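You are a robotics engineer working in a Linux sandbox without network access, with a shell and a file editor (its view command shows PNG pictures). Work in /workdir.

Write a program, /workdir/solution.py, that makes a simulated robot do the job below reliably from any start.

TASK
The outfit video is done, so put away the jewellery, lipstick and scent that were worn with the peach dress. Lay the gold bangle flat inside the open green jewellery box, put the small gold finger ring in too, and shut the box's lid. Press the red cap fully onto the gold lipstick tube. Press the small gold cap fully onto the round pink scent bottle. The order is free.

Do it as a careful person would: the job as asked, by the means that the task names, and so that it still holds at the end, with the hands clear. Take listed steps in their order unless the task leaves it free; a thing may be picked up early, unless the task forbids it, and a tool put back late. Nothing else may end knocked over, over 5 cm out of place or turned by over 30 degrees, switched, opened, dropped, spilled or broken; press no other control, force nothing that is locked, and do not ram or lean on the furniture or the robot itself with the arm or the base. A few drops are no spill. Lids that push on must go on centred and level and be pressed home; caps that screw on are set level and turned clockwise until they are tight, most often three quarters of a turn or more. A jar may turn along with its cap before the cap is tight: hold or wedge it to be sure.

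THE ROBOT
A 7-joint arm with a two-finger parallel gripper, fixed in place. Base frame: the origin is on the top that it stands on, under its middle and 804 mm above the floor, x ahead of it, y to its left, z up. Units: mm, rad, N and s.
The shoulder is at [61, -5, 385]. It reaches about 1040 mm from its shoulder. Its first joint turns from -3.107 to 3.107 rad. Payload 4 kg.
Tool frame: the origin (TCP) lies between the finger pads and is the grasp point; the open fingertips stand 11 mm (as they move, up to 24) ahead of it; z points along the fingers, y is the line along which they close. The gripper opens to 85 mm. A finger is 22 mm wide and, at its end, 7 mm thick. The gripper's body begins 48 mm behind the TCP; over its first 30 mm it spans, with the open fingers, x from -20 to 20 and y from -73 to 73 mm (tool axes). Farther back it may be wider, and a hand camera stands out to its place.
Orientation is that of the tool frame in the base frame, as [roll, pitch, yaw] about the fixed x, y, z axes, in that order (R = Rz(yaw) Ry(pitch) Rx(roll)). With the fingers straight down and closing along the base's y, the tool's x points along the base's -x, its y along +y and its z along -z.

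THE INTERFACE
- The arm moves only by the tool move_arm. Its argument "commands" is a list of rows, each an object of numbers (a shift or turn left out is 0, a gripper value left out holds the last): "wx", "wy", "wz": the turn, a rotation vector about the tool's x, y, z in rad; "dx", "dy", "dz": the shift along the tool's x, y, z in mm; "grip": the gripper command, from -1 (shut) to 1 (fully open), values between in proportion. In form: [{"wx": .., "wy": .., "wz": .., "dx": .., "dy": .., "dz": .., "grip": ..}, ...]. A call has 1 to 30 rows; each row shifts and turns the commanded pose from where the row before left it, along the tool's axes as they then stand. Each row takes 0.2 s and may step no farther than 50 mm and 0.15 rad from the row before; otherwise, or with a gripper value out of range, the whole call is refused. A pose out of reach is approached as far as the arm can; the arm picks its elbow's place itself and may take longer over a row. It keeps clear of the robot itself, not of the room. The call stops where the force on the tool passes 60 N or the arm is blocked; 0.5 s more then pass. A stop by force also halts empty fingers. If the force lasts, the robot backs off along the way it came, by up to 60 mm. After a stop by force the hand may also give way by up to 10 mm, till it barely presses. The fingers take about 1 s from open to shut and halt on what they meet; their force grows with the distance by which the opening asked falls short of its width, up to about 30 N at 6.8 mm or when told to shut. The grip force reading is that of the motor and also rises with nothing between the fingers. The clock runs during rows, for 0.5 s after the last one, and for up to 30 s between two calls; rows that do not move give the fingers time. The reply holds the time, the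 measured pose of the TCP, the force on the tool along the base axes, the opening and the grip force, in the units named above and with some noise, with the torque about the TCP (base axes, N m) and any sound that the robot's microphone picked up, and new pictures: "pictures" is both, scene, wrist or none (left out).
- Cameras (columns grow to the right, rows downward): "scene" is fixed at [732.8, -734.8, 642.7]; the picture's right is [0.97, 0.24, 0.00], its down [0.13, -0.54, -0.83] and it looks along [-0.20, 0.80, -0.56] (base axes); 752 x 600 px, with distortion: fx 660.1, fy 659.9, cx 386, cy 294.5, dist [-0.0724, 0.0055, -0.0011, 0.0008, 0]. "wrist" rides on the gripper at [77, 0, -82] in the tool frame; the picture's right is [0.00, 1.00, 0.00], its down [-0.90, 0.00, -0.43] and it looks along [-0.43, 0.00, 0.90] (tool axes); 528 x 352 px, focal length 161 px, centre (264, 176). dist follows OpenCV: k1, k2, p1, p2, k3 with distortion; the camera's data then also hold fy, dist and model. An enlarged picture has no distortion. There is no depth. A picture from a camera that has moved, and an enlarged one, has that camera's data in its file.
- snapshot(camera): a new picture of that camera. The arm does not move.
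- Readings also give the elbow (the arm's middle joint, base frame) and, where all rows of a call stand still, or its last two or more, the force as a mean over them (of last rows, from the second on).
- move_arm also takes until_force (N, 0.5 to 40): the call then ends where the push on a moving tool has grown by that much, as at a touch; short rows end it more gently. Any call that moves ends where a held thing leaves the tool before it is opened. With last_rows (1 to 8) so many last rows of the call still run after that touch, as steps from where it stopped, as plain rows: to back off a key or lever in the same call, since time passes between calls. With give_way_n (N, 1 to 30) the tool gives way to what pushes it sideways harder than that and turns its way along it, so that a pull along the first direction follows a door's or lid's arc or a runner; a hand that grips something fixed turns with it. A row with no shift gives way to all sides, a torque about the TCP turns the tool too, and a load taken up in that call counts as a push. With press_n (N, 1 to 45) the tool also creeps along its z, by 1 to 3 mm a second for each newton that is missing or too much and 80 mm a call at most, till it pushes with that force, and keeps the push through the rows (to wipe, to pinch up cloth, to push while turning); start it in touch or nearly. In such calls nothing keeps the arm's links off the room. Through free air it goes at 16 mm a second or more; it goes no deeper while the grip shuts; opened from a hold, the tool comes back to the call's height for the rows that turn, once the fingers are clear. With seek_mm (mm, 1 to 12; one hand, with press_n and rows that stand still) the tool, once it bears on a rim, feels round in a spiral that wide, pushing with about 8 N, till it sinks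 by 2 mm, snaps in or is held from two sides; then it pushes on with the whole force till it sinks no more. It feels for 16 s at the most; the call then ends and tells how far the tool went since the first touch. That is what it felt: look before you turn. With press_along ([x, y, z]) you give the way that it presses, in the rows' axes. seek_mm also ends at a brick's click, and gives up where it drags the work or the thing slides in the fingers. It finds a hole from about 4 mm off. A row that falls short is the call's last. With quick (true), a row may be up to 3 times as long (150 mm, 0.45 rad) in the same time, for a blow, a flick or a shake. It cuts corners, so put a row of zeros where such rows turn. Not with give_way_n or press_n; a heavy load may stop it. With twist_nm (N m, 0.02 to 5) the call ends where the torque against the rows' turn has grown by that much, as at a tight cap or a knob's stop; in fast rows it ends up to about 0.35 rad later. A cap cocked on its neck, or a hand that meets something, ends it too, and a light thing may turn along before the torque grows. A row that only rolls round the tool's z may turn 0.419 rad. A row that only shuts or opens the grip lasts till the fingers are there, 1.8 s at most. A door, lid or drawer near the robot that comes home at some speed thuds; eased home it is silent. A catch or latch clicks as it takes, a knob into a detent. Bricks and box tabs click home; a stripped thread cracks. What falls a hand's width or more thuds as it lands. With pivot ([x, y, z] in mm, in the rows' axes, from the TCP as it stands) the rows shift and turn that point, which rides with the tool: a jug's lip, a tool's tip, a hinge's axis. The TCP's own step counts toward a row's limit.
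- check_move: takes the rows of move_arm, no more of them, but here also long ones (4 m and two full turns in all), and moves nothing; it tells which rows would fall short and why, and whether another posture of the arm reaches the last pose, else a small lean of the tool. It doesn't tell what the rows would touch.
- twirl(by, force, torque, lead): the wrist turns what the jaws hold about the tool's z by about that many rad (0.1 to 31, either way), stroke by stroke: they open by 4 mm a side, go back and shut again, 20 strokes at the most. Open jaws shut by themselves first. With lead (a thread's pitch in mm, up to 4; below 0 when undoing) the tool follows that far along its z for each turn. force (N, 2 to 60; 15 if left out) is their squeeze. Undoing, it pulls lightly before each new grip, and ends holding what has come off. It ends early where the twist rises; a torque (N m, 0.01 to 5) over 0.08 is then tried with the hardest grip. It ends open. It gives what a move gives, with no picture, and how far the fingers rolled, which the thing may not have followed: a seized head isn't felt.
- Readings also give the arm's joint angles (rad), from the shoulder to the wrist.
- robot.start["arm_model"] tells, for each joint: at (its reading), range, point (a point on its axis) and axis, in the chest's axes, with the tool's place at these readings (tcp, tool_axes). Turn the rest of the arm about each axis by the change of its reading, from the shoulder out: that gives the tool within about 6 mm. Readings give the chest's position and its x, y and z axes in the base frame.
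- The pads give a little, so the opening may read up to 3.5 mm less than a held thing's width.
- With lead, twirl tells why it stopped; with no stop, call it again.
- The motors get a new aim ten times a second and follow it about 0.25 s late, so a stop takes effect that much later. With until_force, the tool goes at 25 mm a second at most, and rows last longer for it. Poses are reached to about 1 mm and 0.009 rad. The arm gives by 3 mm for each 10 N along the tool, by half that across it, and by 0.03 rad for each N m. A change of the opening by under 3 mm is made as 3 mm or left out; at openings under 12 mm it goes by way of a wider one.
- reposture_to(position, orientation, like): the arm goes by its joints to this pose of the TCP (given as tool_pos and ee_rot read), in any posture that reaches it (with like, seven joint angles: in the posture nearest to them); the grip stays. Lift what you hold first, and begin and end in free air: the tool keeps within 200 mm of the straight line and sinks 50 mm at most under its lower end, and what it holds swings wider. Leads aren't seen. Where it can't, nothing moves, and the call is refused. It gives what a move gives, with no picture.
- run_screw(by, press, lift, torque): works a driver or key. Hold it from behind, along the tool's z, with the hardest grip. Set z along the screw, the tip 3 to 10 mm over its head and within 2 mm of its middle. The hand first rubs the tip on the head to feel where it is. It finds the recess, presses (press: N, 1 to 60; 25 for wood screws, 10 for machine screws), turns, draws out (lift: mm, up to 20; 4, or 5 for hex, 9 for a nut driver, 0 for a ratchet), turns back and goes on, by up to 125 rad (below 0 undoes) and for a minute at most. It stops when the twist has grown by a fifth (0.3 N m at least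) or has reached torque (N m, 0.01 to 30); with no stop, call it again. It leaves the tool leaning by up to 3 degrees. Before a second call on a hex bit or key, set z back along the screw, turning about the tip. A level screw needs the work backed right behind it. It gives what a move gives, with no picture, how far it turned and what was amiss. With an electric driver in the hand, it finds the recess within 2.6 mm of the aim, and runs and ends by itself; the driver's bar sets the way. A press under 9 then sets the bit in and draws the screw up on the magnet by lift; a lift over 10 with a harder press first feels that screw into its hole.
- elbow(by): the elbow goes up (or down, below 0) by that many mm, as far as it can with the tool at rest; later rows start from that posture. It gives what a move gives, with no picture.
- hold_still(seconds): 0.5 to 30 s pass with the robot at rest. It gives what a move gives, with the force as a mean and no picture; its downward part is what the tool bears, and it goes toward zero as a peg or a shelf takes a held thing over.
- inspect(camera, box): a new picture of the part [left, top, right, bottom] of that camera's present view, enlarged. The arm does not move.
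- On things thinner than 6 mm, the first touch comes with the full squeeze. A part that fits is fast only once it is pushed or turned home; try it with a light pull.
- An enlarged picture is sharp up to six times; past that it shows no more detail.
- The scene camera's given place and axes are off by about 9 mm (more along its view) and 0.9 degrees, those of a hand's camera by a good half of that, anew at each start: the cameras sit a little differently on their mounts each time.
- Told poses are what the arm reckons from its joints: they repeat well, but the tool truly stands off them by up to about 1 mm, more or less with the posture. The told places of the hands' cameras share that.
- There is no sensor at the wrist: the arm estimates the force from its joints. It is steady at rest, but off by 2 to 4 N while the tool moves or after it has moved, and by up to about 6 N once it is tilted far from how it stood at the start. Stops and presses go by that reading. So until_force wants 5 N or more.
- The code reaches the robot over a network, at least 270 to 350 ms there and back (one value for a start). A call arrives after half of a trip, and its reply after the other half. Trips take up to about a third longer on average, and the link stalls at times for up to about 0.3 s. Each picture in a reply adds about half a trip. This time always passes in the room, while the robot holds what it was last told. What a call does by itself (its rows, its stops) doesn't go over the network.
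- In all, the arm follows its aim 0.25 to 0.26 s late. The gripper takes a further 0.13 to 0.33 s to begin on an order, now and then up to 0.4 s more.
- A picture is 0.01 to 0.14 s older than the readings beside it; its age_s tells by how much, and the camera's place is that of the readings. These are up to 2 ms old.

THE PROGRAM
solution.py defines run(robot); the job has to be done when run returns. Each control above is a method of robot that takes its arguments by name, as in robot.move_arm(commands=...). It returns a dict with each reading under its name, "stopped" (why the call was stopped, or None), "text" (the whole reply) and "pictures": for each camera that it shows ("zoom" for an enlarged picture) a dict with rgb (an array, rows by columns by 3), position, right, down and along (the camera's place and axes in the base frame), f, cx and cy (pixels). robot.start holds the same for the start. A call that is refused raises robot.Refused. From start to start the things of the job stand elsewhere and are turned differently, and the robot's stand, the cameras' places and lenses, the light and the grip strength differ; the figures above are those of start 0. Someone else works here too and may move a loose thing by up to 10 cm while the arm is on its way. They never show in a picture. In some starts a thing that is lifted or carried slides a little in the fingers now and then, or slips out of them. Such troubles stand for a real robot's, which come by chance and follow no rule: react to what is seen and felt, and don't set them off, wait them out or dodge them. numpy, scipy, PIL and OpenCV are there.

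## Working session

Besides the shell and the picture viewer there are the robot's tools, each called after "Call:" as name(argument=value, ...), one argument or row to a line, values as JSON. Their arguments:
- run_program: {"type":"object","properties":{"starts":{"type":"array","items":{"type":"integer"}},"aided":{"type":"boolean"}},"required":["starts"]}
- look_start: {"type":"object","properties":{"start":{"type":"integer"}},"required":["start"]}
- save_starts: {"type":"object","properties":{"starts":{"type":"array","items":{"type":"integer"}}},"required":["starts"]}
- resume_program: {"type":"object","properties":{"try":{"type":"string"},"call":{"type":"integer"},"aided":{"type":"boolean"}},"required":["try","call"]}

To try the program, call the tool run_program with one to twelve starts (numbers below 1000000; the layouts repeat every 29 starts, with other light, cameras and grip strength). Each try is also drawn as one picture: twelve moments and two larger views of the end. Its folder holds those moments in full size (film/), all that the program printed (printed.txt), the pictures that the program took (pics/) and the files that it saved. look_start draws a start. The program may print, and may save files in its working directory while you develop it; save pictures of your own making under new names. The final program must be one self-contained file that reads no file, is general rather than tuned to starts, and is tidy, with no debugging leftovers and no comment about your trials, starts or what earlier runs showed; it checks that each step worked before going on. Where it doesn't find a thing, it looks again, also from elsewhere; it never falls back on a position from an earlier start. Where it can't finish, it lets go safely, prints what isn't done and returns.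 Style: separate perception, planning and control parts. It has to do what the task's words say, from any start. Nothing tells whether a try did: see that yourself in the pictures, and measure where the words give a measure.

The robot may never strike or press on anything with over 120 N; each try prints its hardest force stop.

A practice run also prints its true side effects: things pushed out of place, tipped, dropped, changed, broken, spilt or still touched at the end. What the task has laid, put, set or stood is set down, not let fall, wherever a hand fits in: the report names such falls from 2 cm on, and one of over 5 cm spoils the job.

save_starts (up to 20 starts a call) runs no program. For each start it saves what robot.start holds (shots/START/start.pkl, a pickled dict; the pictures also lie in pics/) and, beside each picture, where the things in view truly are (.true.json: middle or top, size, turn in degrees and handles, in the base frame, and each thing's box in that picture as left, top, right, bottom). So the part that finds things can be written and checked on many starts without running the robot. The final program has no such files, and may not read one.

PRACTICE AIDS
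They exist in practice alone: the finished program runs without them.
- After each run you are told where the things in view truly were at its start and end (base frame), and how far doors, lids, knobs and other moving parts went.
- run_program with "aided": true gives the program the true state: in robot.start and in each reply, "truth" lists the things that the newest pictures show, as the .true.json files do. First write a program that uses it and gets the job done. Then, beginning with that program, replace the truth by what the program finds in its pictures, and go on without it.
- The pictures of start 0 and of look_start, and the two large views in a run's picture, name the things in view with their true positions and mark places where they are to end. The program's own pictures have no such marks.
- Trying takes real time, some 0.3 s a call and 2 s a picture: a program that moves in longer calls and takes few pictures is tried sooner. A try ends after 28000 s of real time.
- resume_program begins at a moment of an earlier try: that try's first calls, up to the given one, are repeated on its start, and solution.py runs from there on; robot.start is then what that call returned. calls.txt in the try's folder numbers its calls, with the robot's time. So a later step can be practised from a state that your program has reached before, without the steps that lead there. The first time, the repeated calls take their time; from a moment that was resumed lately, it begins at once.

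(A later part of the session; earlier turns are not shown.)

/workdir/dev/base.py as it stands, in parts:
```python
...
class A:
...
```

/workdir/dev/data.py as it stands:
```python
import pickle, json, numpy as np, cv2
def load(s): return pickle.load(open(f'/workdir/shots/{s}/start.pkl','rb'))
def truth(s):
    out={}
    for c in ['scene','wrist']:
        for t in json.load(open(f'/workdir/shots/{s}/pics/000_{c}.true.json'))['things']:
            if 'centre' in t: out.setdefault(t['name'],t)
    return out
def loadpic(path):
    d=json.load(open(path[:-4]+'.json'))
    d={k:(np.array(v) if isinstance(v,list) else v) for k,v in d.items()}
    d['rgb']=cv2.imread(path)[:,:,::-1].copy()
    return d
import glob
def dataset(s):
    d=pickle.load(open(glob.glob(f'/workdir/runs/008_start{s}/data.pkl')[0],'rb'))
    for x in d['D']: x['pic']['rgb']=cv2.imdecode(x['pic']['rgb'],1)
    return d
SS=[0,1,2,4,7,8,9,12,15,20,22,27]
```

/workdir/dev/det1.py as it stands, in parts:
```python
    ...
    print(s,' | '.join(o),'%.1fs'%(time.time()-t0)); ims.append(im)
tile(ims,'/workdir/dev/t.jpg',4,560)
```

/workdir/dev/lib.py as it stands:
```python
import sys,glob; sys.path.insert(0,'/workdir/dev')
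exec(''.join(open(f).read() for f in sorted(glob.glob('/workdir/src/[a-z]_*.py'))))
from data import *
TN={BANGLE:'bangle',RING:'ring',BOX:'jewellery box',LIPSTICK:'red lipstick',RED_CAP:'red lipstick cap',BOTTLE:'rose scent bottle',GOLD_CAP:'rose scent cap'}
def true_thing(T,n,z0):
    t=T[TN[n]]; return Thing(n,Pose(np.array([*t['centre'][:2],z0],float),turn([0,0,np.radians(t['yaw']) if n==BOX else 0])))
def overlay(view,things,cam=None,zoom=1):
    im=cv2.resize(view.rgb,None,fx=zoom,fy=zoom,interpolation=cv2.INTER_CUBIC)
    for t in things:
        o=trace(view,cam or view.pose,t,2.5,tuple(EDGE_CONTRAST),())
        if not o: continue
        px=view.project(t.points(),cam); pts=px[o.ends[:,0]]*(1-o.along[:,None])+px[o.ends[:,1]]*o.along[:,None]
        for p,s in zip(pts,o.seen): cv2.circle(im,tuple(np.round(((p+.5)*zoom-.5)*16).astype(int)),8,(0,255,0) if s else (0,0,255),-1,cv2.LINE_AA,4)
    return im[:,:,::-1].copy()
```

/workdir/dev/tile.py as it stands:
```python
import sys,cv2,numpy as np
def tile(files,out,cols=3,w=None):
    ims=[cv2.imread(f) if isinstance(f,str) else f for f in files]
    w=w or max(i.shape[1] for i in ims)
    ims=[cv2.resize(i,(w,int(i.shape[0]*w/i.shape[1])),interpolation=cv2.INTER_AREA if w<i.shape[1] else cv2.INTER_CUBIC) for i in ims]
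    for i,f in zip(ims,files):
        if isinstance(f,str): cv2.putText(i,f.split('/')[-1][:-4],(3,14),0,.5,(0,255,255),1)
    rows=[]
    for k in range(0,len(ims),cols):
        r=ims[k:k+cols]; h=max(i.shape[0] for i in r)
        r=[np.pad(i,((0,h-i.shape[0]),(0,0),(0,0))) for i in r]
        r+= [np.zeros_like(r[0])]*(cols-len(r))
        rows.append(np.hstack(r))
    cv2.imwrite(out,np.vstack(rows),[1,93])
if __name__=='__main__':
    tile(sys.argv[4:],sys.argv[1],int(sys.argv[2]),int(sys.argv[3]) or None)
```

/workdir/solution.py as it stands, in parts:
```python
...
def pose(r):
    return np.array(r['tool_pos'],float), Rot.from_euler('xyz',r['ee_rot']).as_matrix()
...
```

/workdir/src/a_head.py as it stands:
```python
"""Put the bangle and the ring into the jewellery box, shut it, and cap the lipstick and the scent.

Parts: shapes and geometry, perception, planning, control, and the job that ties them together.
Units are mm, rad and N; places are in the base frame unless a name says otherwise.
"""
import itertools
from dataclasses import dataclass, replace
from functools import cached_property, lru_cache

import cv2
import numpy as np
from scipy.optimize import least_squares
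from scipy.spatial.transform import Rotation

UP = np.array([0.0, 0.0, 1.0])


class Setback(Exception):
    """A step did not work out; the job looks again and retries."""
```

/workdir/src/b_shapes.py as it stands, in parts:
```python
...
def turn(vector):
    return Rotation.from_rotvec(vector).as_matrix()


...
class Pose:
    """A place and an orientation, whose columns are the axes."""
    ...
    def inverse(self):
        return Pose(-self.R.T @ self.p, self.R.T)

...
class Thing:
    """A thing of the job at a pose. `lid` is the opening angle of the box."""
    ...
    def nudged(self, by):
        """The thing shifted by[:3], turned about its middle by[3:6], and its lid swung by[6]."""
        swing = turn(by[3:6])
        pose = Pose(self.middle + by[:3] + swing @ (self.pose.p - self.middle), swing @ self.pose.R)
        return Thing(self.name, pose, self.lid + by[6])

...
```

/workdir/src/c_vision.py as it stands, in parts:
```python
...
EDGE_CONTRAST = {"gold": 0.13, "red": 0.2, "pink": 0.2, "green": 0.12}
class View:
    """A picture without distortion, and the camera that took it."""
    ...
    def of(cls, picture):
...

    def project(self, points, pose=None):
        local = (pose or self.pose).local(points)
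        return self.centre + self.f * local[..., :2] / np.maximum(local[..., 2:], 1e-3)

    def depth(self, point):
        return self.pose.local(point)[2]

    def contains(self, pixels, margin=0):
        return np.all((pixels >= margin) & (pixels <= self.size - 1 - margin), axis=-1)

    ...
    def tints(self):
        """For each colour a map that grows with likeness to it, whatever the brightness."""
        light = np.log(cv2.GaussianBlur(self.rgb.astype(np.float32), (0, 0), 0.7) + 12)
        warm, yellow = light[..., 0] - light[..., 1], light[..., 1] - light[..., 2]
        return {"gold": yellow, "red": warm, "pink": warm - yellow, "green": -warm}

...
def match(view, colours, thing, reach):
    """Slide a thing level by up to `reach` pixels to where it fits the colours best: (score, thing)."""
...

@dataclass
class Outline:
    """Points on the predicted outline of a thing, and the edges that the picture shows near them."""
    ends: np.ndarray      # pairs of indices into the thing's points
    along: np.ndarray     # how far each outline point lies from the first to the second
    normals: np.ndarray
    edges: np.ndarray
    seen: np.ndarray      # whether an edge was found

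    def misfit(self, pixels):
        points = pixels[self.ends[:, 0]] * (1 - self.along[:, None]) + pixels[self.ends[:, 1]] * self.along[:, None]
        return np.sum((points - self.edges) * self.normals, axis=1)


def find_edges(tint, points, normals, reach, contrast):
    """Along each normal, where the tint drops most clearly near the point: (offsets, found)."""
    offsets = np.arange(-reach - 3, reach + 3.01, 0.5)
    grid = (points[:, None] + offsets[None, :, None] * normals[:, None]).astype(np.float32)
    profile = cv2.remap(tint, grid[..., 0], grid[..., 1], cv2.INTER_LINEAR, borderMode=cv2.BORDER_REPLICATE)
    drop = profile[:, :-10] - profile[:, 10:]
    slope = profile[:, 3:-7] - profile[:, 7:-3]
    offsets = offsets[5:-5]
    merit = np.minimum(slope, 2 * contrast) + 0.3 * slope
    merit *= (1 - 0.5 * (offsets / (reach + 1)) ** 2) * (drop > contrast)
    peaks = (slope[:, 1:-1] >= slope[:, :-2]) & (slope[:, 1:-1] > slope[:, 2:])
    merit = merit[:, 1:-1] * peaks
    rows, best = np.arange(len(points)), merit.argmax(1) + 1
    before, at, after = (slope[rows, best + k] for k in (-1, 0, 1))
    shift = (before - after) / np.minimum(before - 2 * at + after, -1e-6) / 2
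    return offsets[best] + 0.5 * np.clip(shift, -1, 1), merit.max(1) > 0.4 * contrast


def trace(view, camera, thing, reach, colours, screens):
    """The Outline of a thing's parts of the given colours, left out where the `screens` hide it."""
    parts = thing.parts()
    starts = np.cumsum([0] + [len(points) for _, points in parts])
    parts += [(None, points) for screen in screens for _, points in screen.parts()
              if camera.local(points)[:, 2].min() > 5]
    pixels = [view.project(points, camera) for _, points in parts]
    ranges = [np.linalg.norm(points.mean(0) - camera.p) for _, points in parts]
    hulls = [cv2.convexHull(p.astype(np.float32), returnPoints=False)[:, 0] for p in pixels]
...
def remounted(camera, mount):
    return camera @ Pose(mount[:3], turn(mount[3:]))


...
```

```bash
cd /workdir && python - <<'E'
import sys; sys.path.insert(0,'dev')
from lib import *
for s in [0,2,4,22]:
    d=dataset(s); L=[];A=[]
    for x in d['D']:
        if x['cam']=='wrist' or x['tag'] not in('scene','start'):
            tool=Pose(*x['tool']); c=tool.inverse()@View.of(x['pic']).pose; L.append(c.p); A.append(Rotation.from_matrix(c.R).as_euler('xyz'))
    L=np.array(L);A=np.array(A); print(s,len(L),L.mean(0).round(2),L.std(0).round(2),np.ptp(L,axis=0).round(2),A.mean(0).round(4),A.std(0).round(4))
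    if s==0: print(L.round(1).tolist())
E
sed -n 255,272p runs/005_start0/printed.txt | cut -c1-420;  sed -n 85,100p runs/005_start0/printed.txt | cut -c1-300
```

```text
0 33 [ 77.33  -0.09 -81.42] [0.42 0.4  0.34] [1.97 1.53 1.63] [-4.4480e-01  3.0000e-04  1.5708e+00] [0.0011 0.001  0.001 ]
[[76.1, 0.1, -81.4], [77.3, 0.2, -81.6], [77.5, 0.3, -81.8], [77.5, 0.7, -81.4], [77.3, 0.8, -81.8], [77.5, 0.4, -81.4], [77.0, -0.0, -81.3], [77.5, -0.0, -81.5], [77.7, -0.1, -81.5], [77.7, -0.0, -81.4], [76.7, -0.3, -81.4], [77.3, -0.1, -81.7], [77.3, 0.6, -81.2], [76.1, 0.8, -81.5], [77.4, -0.0, -81.6], [77.2, -0.6, -81.3], [77.9, -0.1, -81.7], [77.4, 0.2, -81.8], [77.6, -0.4, -81.3], [77.6, -0.3, -81.4], [77.4, -0.7, -81.8], [77.5, -0.4, -81.5], [77.0, -0.5, -82.0], [77.7, -0.2, -81.5], [76.9, -0.3, -80.8], [77.2, -0.5, -81.4], [77.0, -0.7, -80.4], [77.6, -0.3, -81.3], [77.4, -0.3, -80.9], [77.6, -0.2, -81.3], [78.1, -0.4, -80.8], [77.6, -0.3, -81.7], [77.2, -0.5, -82.0]]
2 33 [ 76.57  -0.38 -81.54] [0.38 0.38 0.38] [2.08 1.71 1.83] [-4.4400e-01  5.0000e-04  1.5694e+00] [0.0015 0.0011 0.0011]
4 33 [ 7.649e+01  5.000e-02 -8.156e+01] [0.46 0.43 0.3 ] [2.26 1.65 1.81] [-4.4460e-01  9.0000e-04  1.5698e+00] [0.0012 0.0013 0.001 ]
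22 31 [ 77.3   -0.28 -81.37] [0.45 0.45 0.24] [2.67 2.21 1.02] [-4.451e-01 -2.000e-04  1.570e+00] [0.0012 0.0009 0.0011]
grip_width: 20.8
grasp_force: 29.5
joint angles: [-0.152, 1.11, 0.129, 1.279, -0.494, 0.23, 0.422]
elbow: [431.9, -63.1, 571.2]
joints allow a turn about the tool's z of: [4.014, -4.014]
chest position: [0.0, 0.0, 384.5]
chest axes: [[1.0, 0.0, 0.0001], [0.0, 1.0, 0.0], [-0.0001, 0.0, 1.0]]
heard: pop
stopped in row 1: the force on the tool changed by as much as was asked; the commanded pose now lies on the row's line, as far along as the tool got
-19.299999999999997
time: 105.5 | tool_pos: [799.8, -158.7, 77.1] | ee_rot: [-3.136, -0.557, -0.209] | ft_force: [-1.6, 0.8, 7.1] | mean force: [-1.98, 0.97, 6.42] | wrist_torque: [-0.4, 0.19, -0.19] | grip_width: 20.8 | grasp_force: 29.3
-20.900000000000006 {'name': 'rose scent cap', 'centre': [805.0, -160.0, 63.0], 'size': [21.0, 21.0, 22.0], 'yaw': 142.0, 'tilt': 0, 'foot_top_z': [51.0, 74.0]} {'name': 'rose scent bottle', 'centre': [804.0, -159.0, 30.0], 'size': [48.0, 48.0, 69.0], 'yaw': 98.0, 'tilt': 0, 'foot_top_z': [-4.0, 65.0]}
time: 107.5 | tool_pos: [801.6, -159.2, 77.8] | ee_rot: [-3.135, -0.564, -0.21] | ft_force: [-6.3, 1.9, 20.2] | mean force: [-5.79, 1.75, 17.19] | wrist_torque: [-0.06, 0.44, -0.24] | grip_width: 20.8 | grasp_force: 29.9
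-20.200000000000003 {'name': 'rose scent cap', 'centre': [806.0, -160.0, 63.0], 'size': [21.0, 21.0, 22.0], 'yaw': 142.0, 'tilt': 0, 'foot_top_z': [52.0, 74.0]} {'name': 'rose scent bottle', 'centre': [806.0, -160.0, 31.0], 'size': [48.0, 48.0, 69.0], 'yaw': 98.0, 'tilt': 2, 'foot_top_z': [-5.0, 67.0]}
time: 109.4 | tool_pos: [802.7, -159.9, 78.2] | ee_rot: [-3.133, -0.569, -0.211] | ft_force: [-10.6, 3.7, 29.6] | mean force: [-9.64, 2.95, 27.5] | wrist_torque: [-0.22, 0.42, -0.18] | grip_width: 20.8 | grasp_force: 29.9 | heard: snap
-19.799999999999997 {'name': 'rose scent cap', 'centre': [808.0, -161.0, 63.0], 'size': [21.0, 21.0, 22.0], 'yaw': 142.0, 'tilt': 0, 'foot_top_z': [52.0, 75.0]} {'name': 'rose scent bottle', 'centre': [807.0, -160.0, 32.0], 'size': [48.0, 48.0, 69.0], 'yaw': 98.0, 'tilt': 3, 'foot_top_z': [-5.0, 68.0]}
grip 40 39.9 0.0 112.5
go [ 802.7 -159.9  158.2] err [ -3.2   1.4 -27.1] [ 0.002  -0.019   0.0002] None F [1.1, 0.4, -1.4] w 39.9 t 113.8 q [-0.13  1.02  0.18  1.28 -0.47  0.32  0.38]
time: 43.2
tool_pos: [321.4, 288.0, 68.0]
ee_rot: [-3.141, 0.0, 0.843]
ft_force: [-1.2, -1.4, 10.2]
wrist_torque: [-0.11, 0.13, -0.14]
grip_width: 19.1
grasp_force: 29.8
joint angles: [0.88, 0.796, 0.07, 2.061, -0.175, 0.29, 0.18]
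elbow: [255.9, 227.9, 679.1]
joints allow a turn about the tool's z of: [4.189, -4.189]
chest position: [0.0, 0.0, 384.5]
chest axes: [[1.0, 0.0, 0.0001], [0.0, 1.0, 0.0001], [-0.0001, -0.0001, 1.0]]
heard: snap
-35.0
go [321.4 288.   66. ] err [0.1 0.1 2. ] [0. 0. 0.] None F [-1.4, -1.8, 14.3] w 19.1 t 44.1 q [ 0.88  0.8   0.07  2.06 -0.18  0.29  0.18]
-35.0
```

```bash
cd /workdir && sed -n 215,250p runs/005_start0/printed.txt | cut -c1-260; grep -n "def run" -A75 runs/005_start0/solution.py | tail -48; cat > dev/cal2.py <<'E'
from lib import *
for s in [0,1,2,4,9,12,22,27]:
    d=dataset(s); X=[x for x in d['D'] if x['tag'].startswith('cal ')]
    n={v:k for k,v in TN.items()}[X[0]['tag'][4:]]
    V=[View.of(x['pic']) for x in X]; th=true_thing(d['T'],n,d['z0'])
    px=[v.project(fit([v],match(v,v.colours,th,60)[1],[5,5,15,0,0,0,0],3).thing.middle) for v in V]
    c0=Pose(*X[0]['tool']).inverse()@V[0].pose
    for mode in 'ab':
        P=[v.pose if mode=='a' else Pose(x['tool'][0],(v.pose@c0.inverse()).R)@c0 for v,x in zip(V,X)]
        def res(x):
            return np.concatenate([(v.project(th.middle+x[:3],remounted(p,x[3:]))-q)/v.f*v.depth(th.middle)/0.2 for v,q,p in zip(V,px,P)]+[x[3:]/np.array([4,4,4,.008,.008,.008])])
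        r=least_squares(res,np.zeros(9),x_scale=[1]*6+[.002]*3); e=r.fun[:-6]*0.2
        print(s,mode,n,'dpos',r.x[:3].round(2),'mount',r.x[3:6].round(2),np.degrees(r.x[6:]).round(2),'rms %.2f'%e.std())
E
cd dev && python cal2.py
```

```text
go [ 793.7 -156.9   78.2] err [ 1.1 -0.3  3.9] [-0.0005  0.007   0.0008] None F [-5.9, 2.8, 16.2] w 20.8 t 98.0 q [-0.15  1.1   0.14  1.28 -0.5   0.25  0.42]
-15.900000000000006
go [ 793.7 -156.9   76.2] err [ 2.  -0.7  5.9] [-0.      0.009  -0.0001] None F [-6.6, 2.8, 18.1] w 20.8 t 99.0 q [-0.15  1.1   0.14  1.28 -0.5   0.24  0.42]
time: 99.0
tool_pos: [795.7, -157.6, 82.1]
ee_rot: [-3.133, -0.541, -0.209]
ft_force: [-6.6, 2.8, 18.1]
wrist_torque: [-0.25, 0.21, -0.15]
grip_width: 20.8
grasp_force: 29.7
joint angles: [-0.148, 1.103, 0.138, 1.279, -0.497, 0.244, 0.422]
elbow: [431.1, -61.2, 573.0]
joints allow a turn about the tool's z of: [4.014, -3.84]
chest position: [-0.2, 0.0, 384.5]
chest axes: [[1.0, 0.0, 0.0005], [0.0, 1.0, -0.0001], [-0.0005, 0.0001, 1.0]]
-15.900000000000006
go [ 795.7 -157.6   80.1] err [0.8 0.  2. ] [-0.     0.005 -0.   ] None F [-6.4, 2.4, 20.1] w 20.8 t 99.9 q [-0.15  1.1   0.14  1.28 -0.5   0.24  0.42]
-15.900000000000006
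go [ 795.7 -157.6   78.1] err [ 1.9 -0.3  4. ] [ 0.      0.007  -0.0001] None F [-5.8, 2.8, 22.3] w 20.8 t 100.9 q [-0.15  1.11  0.13  1.28 -0.5   0.24  0.42]
-15.900000000000006
go [ 795.7 -157.6   76.1] err [ 2.5 -0.5  5.9] [ 0.      0.012  -0.0001] None F [-5.7, 1.6, 24.5] w 20.8 t 101.9 q [-0.15  1.11  0.13  1.28 -0.5   0.23  0.43]
time: 101.9
tool_pos: [798.2, -158.1, 82.0]
ee_rot: [-3.133, -0.553, -0.209]
ft_force: [-5.7, 1.6, 24.5]
wrist_torque: [-0.3, 0.02, -0.19]
grip_width: 20.8
grasp_force: 30.1
joint angles: [-0.15, 1.107, 0.131, 1.281, -0.497, 0.229, 0.426]
elbow: [432.1, -62.0, 572.1]
joints allow a turn about the tool's z of: [4.014, -4.014]
chest position: [-0.2, 0.0, 384.5]
chest axes: [[1.0, 0.0, 0.0007], [0.0, 1.0, -0.0001], [-0.0007, 0.0001, 1.0]]
-16.0
go [ 798.2 -158.1   80. ] err [-1.   0.2 -1.3] [-0.    -0.005  0.   ] stopped in row 1: the force on the tool changed by as much as was asked; the commanded pose now lies on the row's line, as far along as the tool got F [-1.2, 0.9, 1.9] w 20.8 t 103.3 q [-0.1
time: 103.3
69:def run(robot):
70-    a=A(robot)
71-    T={t['name']:t for t in robot.start['truth'] if 'centre' in t}
72-    T['rose scent cap']=dict(centre=[841.4,-233,7])
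73-    sc=robot.start['pictures']['scene']
74-    for cap,tg,tl,zg,ztop in [('red lipstick cap','red lipstick',0,40,59),('rose scent cap','rose scent bottle',30,29,65)]:
75-        c=np.array(T[cap]['centre']); g=np.array(T[tg]['centre'])
76-        az=np.arctan2(c[1]+5,c[0]-61)
77-        R=orient(az,np.radians(tl))
78-        off=-R[:,2]*np.array([1,1,0])*12
79-        a.go([a.p[0],a.p[1],230])
80-        a.go(np.array([c[0],c[1],230])+off,R,grip=0.0)
81-        fine(a,np.array([c[0],c[1],zg])+off,R)
82-        a.grip(0)
83-        zoom(robot,'scene',sc,c+[0,0,15],50)
84-        a.go(a.p+[0,0,90])
85-        r=robot.snapshot(camera='wrist'); print(truth(r,cap))
86-        zoom(robot,'wrist',r['pictures']['wrist'],a.p,45)
87-        az=np.arctan2(g[1]+5,g[0]-61)
88-        R=orient(az,np.radians(tl))
89-        off=-R[:,2]*np.array([1,1,0])*12
90-        a.go(np.array([g[0],g[1],a.p[2]])+off,R)
91-        z0=zg+4+ztop
92-        fine(a,np.array([g[0],g[1],z0+4])+off,R)
93-        r=robot.snapshot(camera='wrist'); print(truth(r,cap))
94-        zoom(robot,'wrist',r['pictures']['wrist'],a.p+[0,0,-20],45)
95-        zoom(robot,'scene',sc,g+[0,0,30],50)
96-        for k in range(26):
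97-            r=a.go(a.p+[0,0,-2],until_force=8)
98-            print(pose(r)[0][2]-z0)
99-            if r['stopped']: break
100-        zoom(robot,'scene',sc,g+[0,0,30],50)
101-        d=a.R.T@np.array([0,0,-1.])
102-        for f in [10,20,30]:
103-            r=robot.move_arm(commands=[{}]*5,press_n=f,press_along=[float(v) for v in d],pictures='wrist'); brief(r); print(pose(r)[0][2]-z0,truth(r,cap),truth(r,tg))
104-        a.p,a.R=pose(r)
105-        zoom(robot,'scene',sc,g+[0,0,30],50)
106-        a.grip(40)
107-        r=a.go(a.p+[0,0,80],pictures='both');print(truth(r,cap),truth(r,tg))
108-        zoom(robot,'scene',sc,g+[0,0,30],50)
0 a ring dpos [-0.04 -0.12  0.3 ] mount [1.63 1.68 2.18] [ 0.59 -0.04  0.56] rms 0.10
0 b ring dpos [-0.48 -0.07 -0.76] mount [1.22 0.74 2.13] [0.5  0.07 0.58] rms 0.21
1 a ring dpos [0.26 1.11 0.02] mount [-5.77  1.11 -3.19] [0.46 0.5  0.06] rms 0.22
1 b ring dpos [ 0.13  0.33 -0.  ] mount [-5.34  0.12 -3.46] [0.41 0.47 0.04] rms 0.27
2 a ring dpos [ 0.29 -0.09  0.2 ] mount [ 2.06 -0.5  -0.58] [ 0.11 -0.15  0.19] rms 0.08
2 b ring dpos [0.69 0.2  0.05] mount [ 0.57 -0.41 -1.48] [ 0.06 -0.04  0.3 ] rms 0.18
4 a ring dpos [-0.73 -0.63  0.04] mount [-2.65 -2.83 -6.55] [0.05 0.23 0.08] rms 0.08
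4 b ring dpos [-0.14 -0.26 -0.45] mount [-3.06 -2.77 -6.08] [0.   0.21 0.1 ] rms 0.21
9 a ring dpos [-0.1   0.29  0.64] mount [-3.1   3.33 12.22] [-0.24 -0.56 -0.15] rms 0.10
9 b ring dpos [0.42 0.61 0.98] mount [-3.31  4.43 12.45] [-0.15 -0.63 -0.21] rms 0.37
12 a ring dpos [-0.37 -0.52  0.36] mount [ 2.24 -2.01 -5.21] [-0.04 -0.61 -0.36] rms 0.09
12 b ring dpos [ 0.43 -0.53  0.6 ] mount [ 1.67 -2.19 -5.6 ] [-0.02 -0.67 -0.35] rms 0.20
22 a ring dpos [-0.59  0.18  1.11] mount [-2.59 -1.9  -3.49] [0.03 0.12 0.1 ] rms 0.11
22 b ring dpos [-1.18 -0.07  1.3 ] mount [-2.02 -2.32 -3.42] [0.06 0.07 0.17] rms 0.12
27 a ring dpos [ 1.   -1.53 -0.45] mount [ 2.28 -2.45 -2.86] [ 0.38 -0.18 -0.36] rms 0.10
27 b ring dpos [ 0.47 -0.75  0.03] mount [ 2.62 -1.84 -2.69] [ 0.32 -0.12 -0.23] rms 0.19
```

```bash
cd /workdir && grep -v "^chest\|^elbow\|^joint\|^ee_rot\|^wrist_t\|^grasp_f\|^time: [0-9.]*$\|^tool_pos\|^ft_force\|^grip_width" runs/005_start0/printed.txt | sed 's/ q \[.*//' | cut -c1-330 | awk 'NR>=28' | paste -sd'\n' | sed 's/stopped in row 1: the force on the tool changed by as much as was asked; the commanded pose now lies on the row.s line, as far along as the tool got/STOP/' | head -110; ls runs/005_start0/pics | grep png | tr '\n' ' '
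```

```text
go [320.8 287.6  95.2] err [ 0.5 -0.4 -0.4] [ 0.0008 -0.      0.001 ] None F [-0.2, -0.3, -0.3] w 19.1 t 27.4
-8.200000000000003
go [320.8 287.6  93.2] err [ 0.4 -0.4 -0.3] [ 0.0008 -0.      0.001 ] None F [-0.4, -0.2, -0.4] w 19.1 t 28.3
-10.099999999999994
go [320.8 287.6  91.2] err [ 0.4 -0.5 -0.4] [ 0.0008 -0.      0.001 ] None F [-0.5, -0.7, 0.4] w 19.1 t 29.3
-12.200000000000003
go [320.8 287.6  89.2] err [ 0.4 -0.5 -0.6] [ 0.0008 -0.      0.001 ] None F [-1.3, -0.8, -0.6] w 19.1 t 30.3
-14.400000000000006
go [320.8 287.6  87.2] err [ 0.5 -0.5  0.3] [ 0.0008 -0.      0.001 ] None F [0.0, -0.2, -1.2] w 19.1 t 31.3
-15.5
go [320.8 287.6  85.2] err [ 0.3 -0.5  0. ] [ 0.0008 -0.002   0.001 ] None F [0.3, 0.0, 0.2] w 19.1 t 32.3
-17.799999999999997
go [320.8 287.6  83.2] err [ 0.5 -0.1  1.5] [ 0.003 -0.     0.001] None F [-0.6, 0.0, 2.8] w 19.1 t 33.2
-18.299999999999997
go [320.8 287.6  81.2] err [0.7 0.7 3.3] [0.004 0.001 0.001] None F [-1.2, -0.8, 6.7] w 19.1 t 34.2
-18.5
go [320.8 287.6  79.2] err [0.5 1.  5. ] [0.004 0.003 0.001] None F [-1.4, -1.1, 11.3] w 19.1 t 35.2
-18.799999999999997
go [321.3 288.6  82.2] err [0.1 0.5 1.9] [0.002 0.001 0.001] None F [-0.9, -0.7, 16.2] w 19.1 t 36.2
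-18.900000000000006
go [321.3 288.6  80.2] err [-0.3 -1.1 -5.6] [-0.0032 -0.004   0.    ] None F [-1.5, -0.2, 0.2] w 19.1 t 37.3
-28.400000000000006
go [321.  287.5  72.6] err [ 0.1 -0.2 -0.1] [-0.    -0.001 -0.   ] None F [-0.7, -1.3, 0.2] w 19.1 t 38.3
-30.5
go [321.  287.5  70.6] err [ 0.1 -0.3  1. ] [0. 0. 0.] None F [-0.4, -1.1, -0.3] w 19.1 t 39.2
-31.400000000000006
go [321.  287.5  68.6] err [-0.1  0.   0.7] [0. 0. 0.] None F [0.2, -0.2, 0.3] w 19.1 t 40.2
-33.7
go [321.  287.5  66.6] err [0.1 0.2 2.5] [0. 0. 0.] None F [-0.2, -0.6, 4.3] w 19.1 t 41.2
-33.900000000000006
go [321.  287.5  64.6] err [0.5 0.7 4.2] [0. 0. 0.] None F [-0.3, -1.1, 8.8] w 19.1 t 42.2
-34.2
go [321.  287.5  62.6] err [0.4 0.5 5.4] [0.0022 0.002  0.    ] None F [-1.2, -1.4, 10.2] w 19.1 t 43.2
heard: snap
-35.0
go [321.4 288.   66. ] err [0.1 0.1 2. ] [0. 0. 0.] None F [-1.4, -1.8, 14.3] w 19.1 t 44.1
-35.0
go [321.4 288.   64. ] err [0.4 0.3 3.9] [0. 0. 0.] None F [-2.1, -2.5, 19.1] w 19.1 t 45.1
-35.099999999999994
go [321.4 288.   62. ] err [1.3 1.3 5.7] [-0.0012  0.002   0.    ] None F [-2.4, -1.7, 23.7] w 19.1 t 46.1
-35.3
go [322.7 289.3  65.7] err [0.4 0.3 1.6] [0.001 0.003 0.   ] None F [-2.6, -1.7, 25.6] w 19.1 t 47.1
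-35.7
time: 49.3 | tool_pos: [323.1, 289.4, 67.5] | ee_rot: [3.14, -0.009, 0.843] | ft_force: [0.2, 0.6, 9.6] | mean force: [-0.08, 0.52, 11.66] | wrist_torque: [0.01, -0.02, 0.01] | grip_width: 19.1 | grasp_force: 29.7
-35.5 {'name': 'red lipstick cap', 'centre': [323.0, 290.0, 44.0], 'size': [19.0, 19.0, 40.0], 'yaw': 143.0, 'tilt': 1, 'foot_top_z': [24.0, 65.0]} {'name': 'red lipstick', 'centre': [323.0, 289.0, 27.0], 'size': [19.0, 19.0, 63.0], 'yaw': -139.0, 'tilt': 1, 'foot_top_z': [-4.0, 59.0]}
time: 51.2 | tool_pos: [323.3, 289.5, 67.4] | ee_rot: [3.141, -0.009, 0.843] | ft_force: [-0.7, -0.7, 18.8] | mean force: [-1.04, -0.74, 18.53] | wrist_torque: [-0.06, 0.04, 0.0] | grip_width: 19.1 | grasp_force: 29.5
-35.599999999999994 {'name': 'red lipstick cap', 'centre': [323.0, 290.0, 44.0], 'size': [19.0, 19.0, 40.0], 'yaw': 143.0, 'tilt': 1, 'foot_top_z': [24.0, 64.0]} {'name': 'red lipstick', 'centre': [323.0, 290.0, 27.0], 'size': [19.0, 19.0, 63.0], 'yaw': -139.0, 'tilt': 1, 'foot_top_z': [-4.0, 59.0]}
time: 53.1 | tool_pos: [324.1, 290.5, 65.6] | ee_rot: [-3.141, -0.011, 0.841] | ft_force: [-1.9, -1.4, 28.9] | mean force: [-1.79, -1.83, 27.68] | wrist_torque: [-0.21, -0.01, 0.02] | grip_width: 19.1 | grasp_force: 29.9
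-37.400000000000006 {'name': 'red lipstick cap', 'centre': [324.0, 291.0, 44.0], 'size': [19.0, 19.0, 40.0], 'yaw': 144.0, 'tilt': 2, 'foot_top_z': [24.0, 65.0]} {'name': 'red lipstick', 'centre': [324.0, 290.0, 27.0], 'size': [19.0, 19.0, 63.0], 'yaw': -139.0, 'tilt': 2, 'foot_top_z': [-5.0, 59.0]}
grip 40 40.3 0.0 56.0
go [324.1 290.5 145.6] err [ -2.8  -2.7 -13.1] [-0.0042 -0.009  -0.001 ] None F [0.4, -0.3, -0.8] w 40.3 t 57.1
{'name': 'red lipstick cap', 'centre': [324.0, 290.0, 45.0], 'size': [19.0, 19.0, 40.0], 'yaw': 144.0, 'tilt': 0, 'foot_top_z': [25.0, 65.0]} {'name': 'red lipstick', 'centre': [324.0, 290.0, 28.0], 'size': [19.0, 19.0, 63.0], 'yaw': -138.0, 'tilt': 0, 'foot_top_z': [-4.0, 59.0]}
go [321.3 287.8 230. ] err [0.3 0.5 0.2] [ 0.     0.    -0.001] None F [0.0, -0.3, -1.0] w 40.3 t 59.2
go [ 835.6 -231.3  230. ] err [1.26 1.22 1.  ] [-0.002  -0.0036 -0.0063] None F [0.2, 1.3, -0.4] w 43.2 t 64.2
go [ 835.6 -231.3   29. ] err [-0.44  0.42  0.1 ] [ 0.     -0.0016 -0.0028] None F [1.6, 1.3, -1.1] w 43.2 t 66.1
go [ 836.1 -231.7   28.9] err [-0.98  0.33 -1.  ] [-0.0039 -0.0032  0.0013] None F [0.9, 0.8, -1.2] w 43.2 t 67.8
go [ 836.6 -231.7   30. ] err [ 0.08 -0.95 -0.5 ] [-0.0039 -0.0048 -0.0015] None F [0.0, 1.4, -1.2] w 43.2 t 68.8
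go [ 835.6 -230.4   29.5] err [-0.46 -0.73 -0.5 ] [-0.0017  0.0006 -0.0026] None F [-0.1, 0.0, -1.2] w 43.2 t 69.8
  fine err [-0.54  0.22  0.  ]
grip 0 21.1 29.6 71.4
go [ 835.6 -230.4  119.5] err [-0.36  0.27 -0.1 ] [ 0.0003  0.0006 -0.0026] None F [-0.1, 0.7, -1.9] w 20.8 t 73.0
{'name': 'rose scent cap', 'centre': [841.0, -231.0, 100.0], 'size': [21.0, 21.0, 22.0], 'yaw': 137.0, 'tilt': 0, 'foot_top_z': [89.0, 111.0]}
go [ 792.1 -156.8  119.5] err [-0.93  0.08 -0.2 ] [-0.0022 -0.0016 -0.0023] None F [-0.5, 0.3, -1.6] w 20.8 t 75.2
go [ 792.1 -156.8  102. ] err [ 0.07  0.28 -1.  ] [-0.0032  0.0004 -0.0006] None F [0.8, 0.7, -1.0] w 20.8 t 76.1
go [ 792.1 -157.1  103. ] err [ 0.05 -0.54 -0.9 ] [-0.006  -0.0012 -0.0021] None F [0.3, 0.4, -1.3] w 20.8 t 77.1
go [ 792.1 -156.2  102.9] err [-0.08 -0.06 -0.8 ] [-0.0087 -0.0028 -0.0035] None F [0.5, -0.3, -1.1] w 20.8 t 78.1
go [ 792.2 -156.7  102.8] err [-0.2   0.22 -0.5 ] [-0.0008 -0.0014  0.0011] None F [0.6, 0.3, -1.5] w 20.8 t 79.1
  fine err [-0.13  0.28  0.3 ]
{'name': 'rose scent cap', 'centre': [798.0, -158.0, 83.0], 'size': [21.0, 21.0, 22.0], 'yaw': 141.0, 'tilt': 1, 'foot_top_z': [72.0, 94.0]}
go [ 792.2 -156.7  100.8] err [-0.2   0.32 -1.2 ] [-0.0008 -0.0014  0.0011] None F [-0.4, 1.1, -0.6] w 20.8 t 81.4
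1.5999999999999943
go [ 792.2 -156.7   98.8] err [-0.3   0.22 -0.7 ] [-0.0008 -0.0014  0.0011] None F [0.1, 1.0, -1.1] w 20.8 t 82.3
0.09999999999999432
go [ 792.2 -156.7   96.8] err [-0.    0.12 -0.8 ] [-0.0008 -0.0014  0.0011] None F [0.9, 1.1, -0.3] w 20.8 t 83.3
-2.0
go [ 792.2 -156.7   94.8] err [-0.2   0.12 -0.9 ] [-0.0008 -0.0014  0.0011] None F [0.7, 1.0, -0.6] w 20.8 t 84.3
-4.099999999999994
go [ 792.2 -156.7   92.8] err [-0.    0.02 -1.  ] [-0.0008  0.0006  0.001 ] None F [0.4, 0.6, 0.4] w 20.8 t 85.3
-6.200000000000003
go [ 792.2 -156.7   90.8] err [-0.2   0.02 -0.  ] [-0.0008 -0.0014  0.0011] None F [-0.9, -0.2, -0.1] w 20.8 t 86.2
-7.200000000000003
go [ 792.2 -156.7   88.8] err [-0.3  -0.18 -0.6 ] [-0.0008 -0.0014  0.0011] None F [-0.5, 0.0, -0.1] w 20.8 t 87.2
-9.799999999999997
go [ 792.2 -156.7   86.8] err [-0.4  -0.08 -0.6 ] [-0.0008 -0.0014  0.0011] None F [-0.2, 0.9, -0.3] w 20.8 t 88.2
-11.799999999999997
go [ 792.2 -156.7   84.8] err [-0.3  -0.08 -0.4 ] [-0.0008 -0.0014  0.0011] None F [0.6, 0.9, -0.8] w 20.8 t 89.2
-13.599999999999994
go [ 792.2 -156.7   82.8] err [-0.1   0.12  0.5 ] [-0.0008  0.0006  0.001 ] None F [0.6, 0.7, -0.1] w 20.8 t 90.1
-14.700000000000003
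go [ 792.2 -156.7   80.8] err [0.1  0.02 2.4 ] [-0.0008  0.0006  0.001 ] None F [-0.3, 0.8, 2.1] w 20.8 t 91.1
-14.799999999999997
go [ 792.2 -156.7   78.8] err [ 0.6  -0.28  4.1 ] [-0.0023  0.0046  0.0001] None F [-0.9, 1.0, 5.5] w 20.8 t 92.1
-15.099999999999994
go [ 792.2 -156.7   76.8] err [ 0.7  -0.18  6.  ] [-0.0028  0.0056  0.001 ] None F [-1.5, 1.0, 6.4] w 20.8 t 93.1
-15.200000000000003
go [ 792.9 -156.9   80.8] err [0.4 0.1 1.9] [ 0.002  0.002 -0.   ] None F [-2.6, 0.9, 8.7] w 20.8 t 94.1
-15.299999999999997
go [ 792.9 -156.9   78.8] err [0.5 0.1 3.4] [ 0.0005 -0.001  -0.0009] None F [-4.7, 1.9, 10.0] w 20.8 t 95.0
-15.799999999999997
go [ 792.9 -156.9   76.8] err [0.8 0.  5.4] [ 0.0005 -0.     -0.0009] None F [-5.2, 2.1, 11.6] w 20.8 t 96.0
-15.799999999999997
go [ 793.7 -156.9   80.2] err [0.2 0.  1.9] [ 0.001  0.004 -0.   ] None F [-5.9, 2.3, 14.0] w 20.8 t 97.0
-15.900000000000006
go [ 793.7 -156.9   78.2] err [ 1.1 -0.3  3.9] [-0.0005  0.007   0.0008] None F [-5.9, 2.8, 16.2] w 20.8 t 98.0
-15.900000000000006
go [ 793.7 -156.9   76.2] err [ 2.  -0.7  5.9] [-0.      0.009  -0.0001] None F [-6.6, 2.8, 18.1] w 20.8 t 99.0
-15.900000000000006
go [ 795.7 -157.6   80.1] err [0.8 0.  2. ] [-0.     0.005 -0.   ] None F [-6.4, 2.4, 20.1] w 20.8 t 99.9
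-15.900000000000006
go [ 795.7 -157.6   78.1] err [ 1.9 -0.3  4. ] [ 0.      0.007  -0.0001] None F [-5.8, 2.8, 22.3] w 20.8 t 100.9
000_scene.png 000_wrist.png 010_zoom.png 012_wrist.png 013_zoom.png 020_wrist.png 021_zoom.png 022_zoom.png 054_zoom.png 055_wrist.png 056_wrist.png 058_wrist.png 059_zoom.png 061_scene.png 061_wrist.png 062_zoom.png 072_zoom.png 074_wrist.png 075_zoom.png 082_wrist.png 083_zoom.png 084_zoom.png 113_zoom.png 114_wrist.png 115_wrist.png 116_wrist.png 118_zoom.png 120_scene.png 120_wrist.png 121_zoom.png 
```

```bash
cd /workdir
python - <<'E'
p='src/c_vision.py'; s=open(p).read()
a=s.index('@dataclass\nclass Outline')
head=s[:a]
head=head.replace('''    def project(self, points, pose=None):
        local = (pose or self.pose).local(points)''','''    def placed(self, pose):
        """The same picture with the camera's pose given in another frame."""
        view = copy.copy(self)
        view.pose = pose
        return view

    def project(self, points):
        local = self.pose.local(points)''')
fe=s[s.index('def find_edges'):s.index('def trace(')]
tail='''@dataclass
class Outline:
    """Points on the predicted outline of a thing, and the edges that the picture shows near them."""
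    ends: np.ndarray      # pairs of indices into the thing's points
    along: np.ndarray     # how far each outline point lies from the first to the second
    normals: np.ndarray
    edges: np.ndarray
    seen: np.ndarray      # whether an edge was found
    colours: np.ndarray

    def misfit(self, pixels):
        points = pixels[self.ends[:, 0]] * (1 - self.along[:, None]) + pixels[self.ends[:, 1]] * self.along[:, None]
        return np.sum((points - self.edges) * self.normals, axis=1)


'''+fe+'''def trace(view, thing, reach, screens):
    """The Outline of a thing, left out where its own parts or the `screens` (convex point sets) hide it."""
    parts = thing.parts()
    starts = np.cumsum([0] + [len(points) for _, points in parts])
    parts += [(None, points) for points in screens if view.pose.local(points)[:, 2].min() > 5]
    pixels = [view.project(points) for _, points in parts]
    ranges = [np.linalg.norm(points.mean(0) - view.pose.p) for _, points in parts]
    hulls = [cv2.convexHull(p.astype(np.float32), returnPoints=False)[:, 0] for p in pixels]
    sides = []
    for p, hull in zip(pixels, hulls):
        step = p[np.roll(hull, -1)] - p[hull]
        length = np.maximum(np.linalg.norm(step, axis=1), 1e-9)
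        sides.append((p[hull], step, length, step[:, ::-1] * [1, -1] / length[:, None]))
    pieces = []
    for k, (colour, _) in enumerate(parts[:len(starts) - 1]):
        first, step, length, normal = sides[k]
        total = np.append(0, np.cumsum(length))
        marks = np.arange(1.0, total[-1], max(2.5, total[-1] / 300))
        side = np.searchsorted(total, marks) - 1
        along = (marks - total[side]) / length[side]
        points = first[side] + step[side] * along[:, None]
        shown = view.contains(points, 3)
        for j, (other, _) in enumerate(parts):
            if j != k and (other == colour or ranges[j] < ranges[k]):
                beyond = points + 1.5 * normal[side]
                shown &= np.max(beyond @ sides[j][3].T - np.sum(sides[j][0] * sides[j][3], axis=1), axis=1) > 0.3
        if shown.any():
            side, along, points = side[shown], along[shown], points[shown]
            offsets, seen = find_edges(view.tints[colour], points, normal[side], reach, EDGE_CONTRAST[colour])
            ends = np.column_stack([hulls[k][side], np.roll(hulls[k], -1)[side]]) + starts[k]
            pieces.append((ends, along, normal[side], points + offsets[:, None] * normal[side], seen,
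                           np.full(len(seen), colour)))
    return Outline(*map(np.concatenate, zip(*pieces))) if pieces else None


@dataclass
class Fit:
    thing: Thing
    support: float        # the share of the outline that lies on an edge, in the view where that is least


def fit(views, thing, freedom, slack, screens=()):
    """Move a thing until its outline lies on the edges of the views.

    `freedom` is how far it may be off in each value of Thing.nudged (0 holds that value), and `slack` how
    far its outline may be off at first.
    """
    spread = np.pad(np.array(freedom, float), (0, 7 - len(freedom)))
    units = np.diag(spread)[spread > 0]
    scales = [view.f / max(view.depth(thing.middle), 20) for view in views]

    def misfits(values):
        points = thing.nudged(values @ units).points()
        return [outline.misfit(view.project(points)) for view, outline in zip(views, outlines)]

    values = np.zeros(len(units))
    for reach in [*np.geomspace(slack, 0.4, 6), 0.4]:
        reaches = [max(2.5, reach * scale) for scale in scales]
        outlines = [trace(view, thing.nudged(values @ units), pixels, screens) for view, pixels in zip(views, reaches)]
        if not all(outline and outline.seen.any() for outline in outlines):
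            return Fit(thing, 0.0)
        seen = np.concatenate([outline.seen for outline in outlines])
        widths = np.repeat(reaches, [len(outline.seen) for outline in outlines]) / 3
        for _ in range(3):
            errors, *probes = [(np.concatenate(misfits(values + step)) / widths)[seen]
                               for step in [0, *1e-3 * np.eye(len(values))]]
            slopes = (np.column_stack(probes) - errors[:, None]) / 1e-3
            weights = 0.2 / (1 + errors ** 2)
            normal = slopes.T @ (slopes * weights[:, None]) + np.eye(len(values))
            values = values - np.linalg.solve(normal, slopes.T @ (weights * errors) + values)
    support = min(np.mean(outline.seen & (np.abs(errors) < max(1.5, 0.7 * scale)))
                  for outline, errors, scale in zip(outlines, misfits(values), scales))
    return Fit(thing.nudged(values @ units), float(support))


'''
open(p,'w').write(head+tail)
p='src/a_head.py'; s=open(p).read()
s=s.replace("import itertools\n","import copy\nimport itertools\n").replace("from scipy.spatial.transform","from scipy.spatial import cKDTree\nfrom scipy.spatial.transform")
open(p,'w').write(s)
p='dev/lib.py'; s=open(p).read()
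s=s[:s.index('def overlay')]+'''def remounted(camera, mount): return camera @ Pose(mount[:3], turn(mount[3:]))
def overlay(view,things,zoom=1):
    im=cv2.resize(view.rgb,None,fx=zoom,fy=zoom,interpolation=cv2.INTER_CUBIC)
    for t in things:
        o=trace(view,t,2.5,())
        if not o: continue
        px=view.project(t.points()); pts=px[o.ends[:,0]]*(1-o.along[:,None])+px[o.ends[:,1]]*o.along[:,None]
        for p,s in zip(pts,o.seen): cv2.circle(im,tuple(np.round(((p+.5)*zoom-.5)*16).astype(int)),8,(0,255,0) if s else (0,0,255),-1,cv2.LINE_AA,4)
    return im[:,:,::-1].copy()
'''
open(p,'w').write(s)
E
cat > dev/sup.py <<'E'
from lib import *
M=pickle.load(open('/workdir/dev/mounts.pkl','rb'))
import collections
R=collections.defaultdict(list)
for s in [0,1,2,4,7,8,9,12,20,22,27]:
    d=dataset(s)
    for x in d['D']:
        n={v:k for k,v in TN.items()}.get(x['tag'])
        if not n: continue
        v=View.of(x['pic']); v.pose=remounted(v.pose,M[s]); th=true_thing(d['T'],n,d['z0'])
        for m in SHAPES:
            if m==BOX: continue
            g=Thing(m,th.pose); sc,t=match(v,v.colours,g,50)
            f=fit([v],t,[5,5,4],3) if sc>.15 else Fit(t,0)
            R[n,m].append((sc,f.support))
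for (n,m),a in R.items():
    a=np.array(a)
    if n==m: print('**',n,'score',np.sort(a[:,0]).round(2)[:7],'sup',np.sort(a[:,1]).round(2)[:7],np.median(a,0).round(2))
    elif a.max()>.3: print('   ',n,'as',m,'max',a.max(0).round(2),'prod',(a[:,0]*a[:,1]).max().round(2))
E
cd dev && python sup.py
```

```text
    lipstick as scent bottle max [0.31 0.2 ] prod 0.05
** lipstick score [0.43 0.73 0.76 0.78 0.79 0.83 0.84] sup [0.43 0.74 0.77 0.8  0.89 0.94 0.94] [0.85 0.95]
    lipstick as red cap max [0.42 0.25] prod 0.1
    lipstick as gold cap max [0.65 0.72] prod 0.38
    lipstick as ring max [0.41 0.41] prod 0.16
    red cap as lipstick max [0.46 0.15] prod 0.06
** red cap score [0.11 0.13 0.15 0.19 0.33 0.39 0.64] sup [0.   0.   0.   0.8  0.83 0.94 0.95] [0.67 0.97]
    ring as lipstick max [0.22 0.37] prod 0.08
    ring as gold cap max [0.48 1.  ] prod 0.47
** ring score [0.89 0.89 0.9  0.91 0.92 0.93 0.93] sup [0.98 0.99 0.99 0.99 0.99 0.99 0.99] [0.93 0.99]
** scent bottle score [0.63 0.64 0.68 0.69 0.71 0.72 0.72] sup [0.53 0.68 0.71 0.72 0.76 0.76 0.81] [0.81 0.82]
    scent bottle as lipstick max [0.44 0.46] prod 0.2
    scent bottle as gold cap max [0.89 1.  ] prod 0.88
    scent bottle as ring max [0.44 0.33] prod 0.14
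    gold cap as scent bottle max [0.3 0.3] prod 0.09
    gold cap as lipstick max [0.52 0.59] prod 0.25
** gold cap score [0.93 0.94 0.94 0.94 0.95 0.95 0.95] sup [0.96 0.97 0.97 0.97 0.98 0.98 0.98] [0.96 0.99]
    gold cap as ring max [0.58 0.6 ] prod 0.34
** bangle score [0.88 0.88 0.89 0.89 0.89 0.89 0.9 ] sup [0.84 0.84 0.84 0.84 0.85 0.85 0.85] [0.9  0.86]
```

```bash
cd /workdir && cat > dev/v2.py <<'E'
from lib import *
from tile import tile
M=pickle.load(open('/workdir/dev/mounts.pkl','rb'))
ims=[]
for n in [RED_CAP,LIPSTICK,BOTTLE]:
  for s in SS:
    d=dataset(s)
    for x in d['D']:
        if x['tag'] in(TN[n],'cal '+TN[n]):
            v=View.of(x['pic']); v.pose=remounted(v.pose,M[s]); th=true_thing(d['T'],n,d['z0'])
            sc,t=match(v,v.colours,th,50); f=fit([v],t,[5,5,4],3); ray=th.middle-v.pose.p
            im=cv2.getRectSubPix(overlay(v,[f.thing]),(220,220),tuple(v.project(th.middle)))
            cv2.putText(im,'%d a%d %.2f %.2f'%(s,np.degrees(np.arccos(-ray[2]/np.linalg.norm(ray))),sc,f.support),(2,14),0,.5,(255,0,0),1)
            if n==RED_CAP or f.support<.8: ims.append(im)
tile(ims,'/workdir/dev/t.jpg',9)
E
cd dev && python v2.py
```

```text
(no output)
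```

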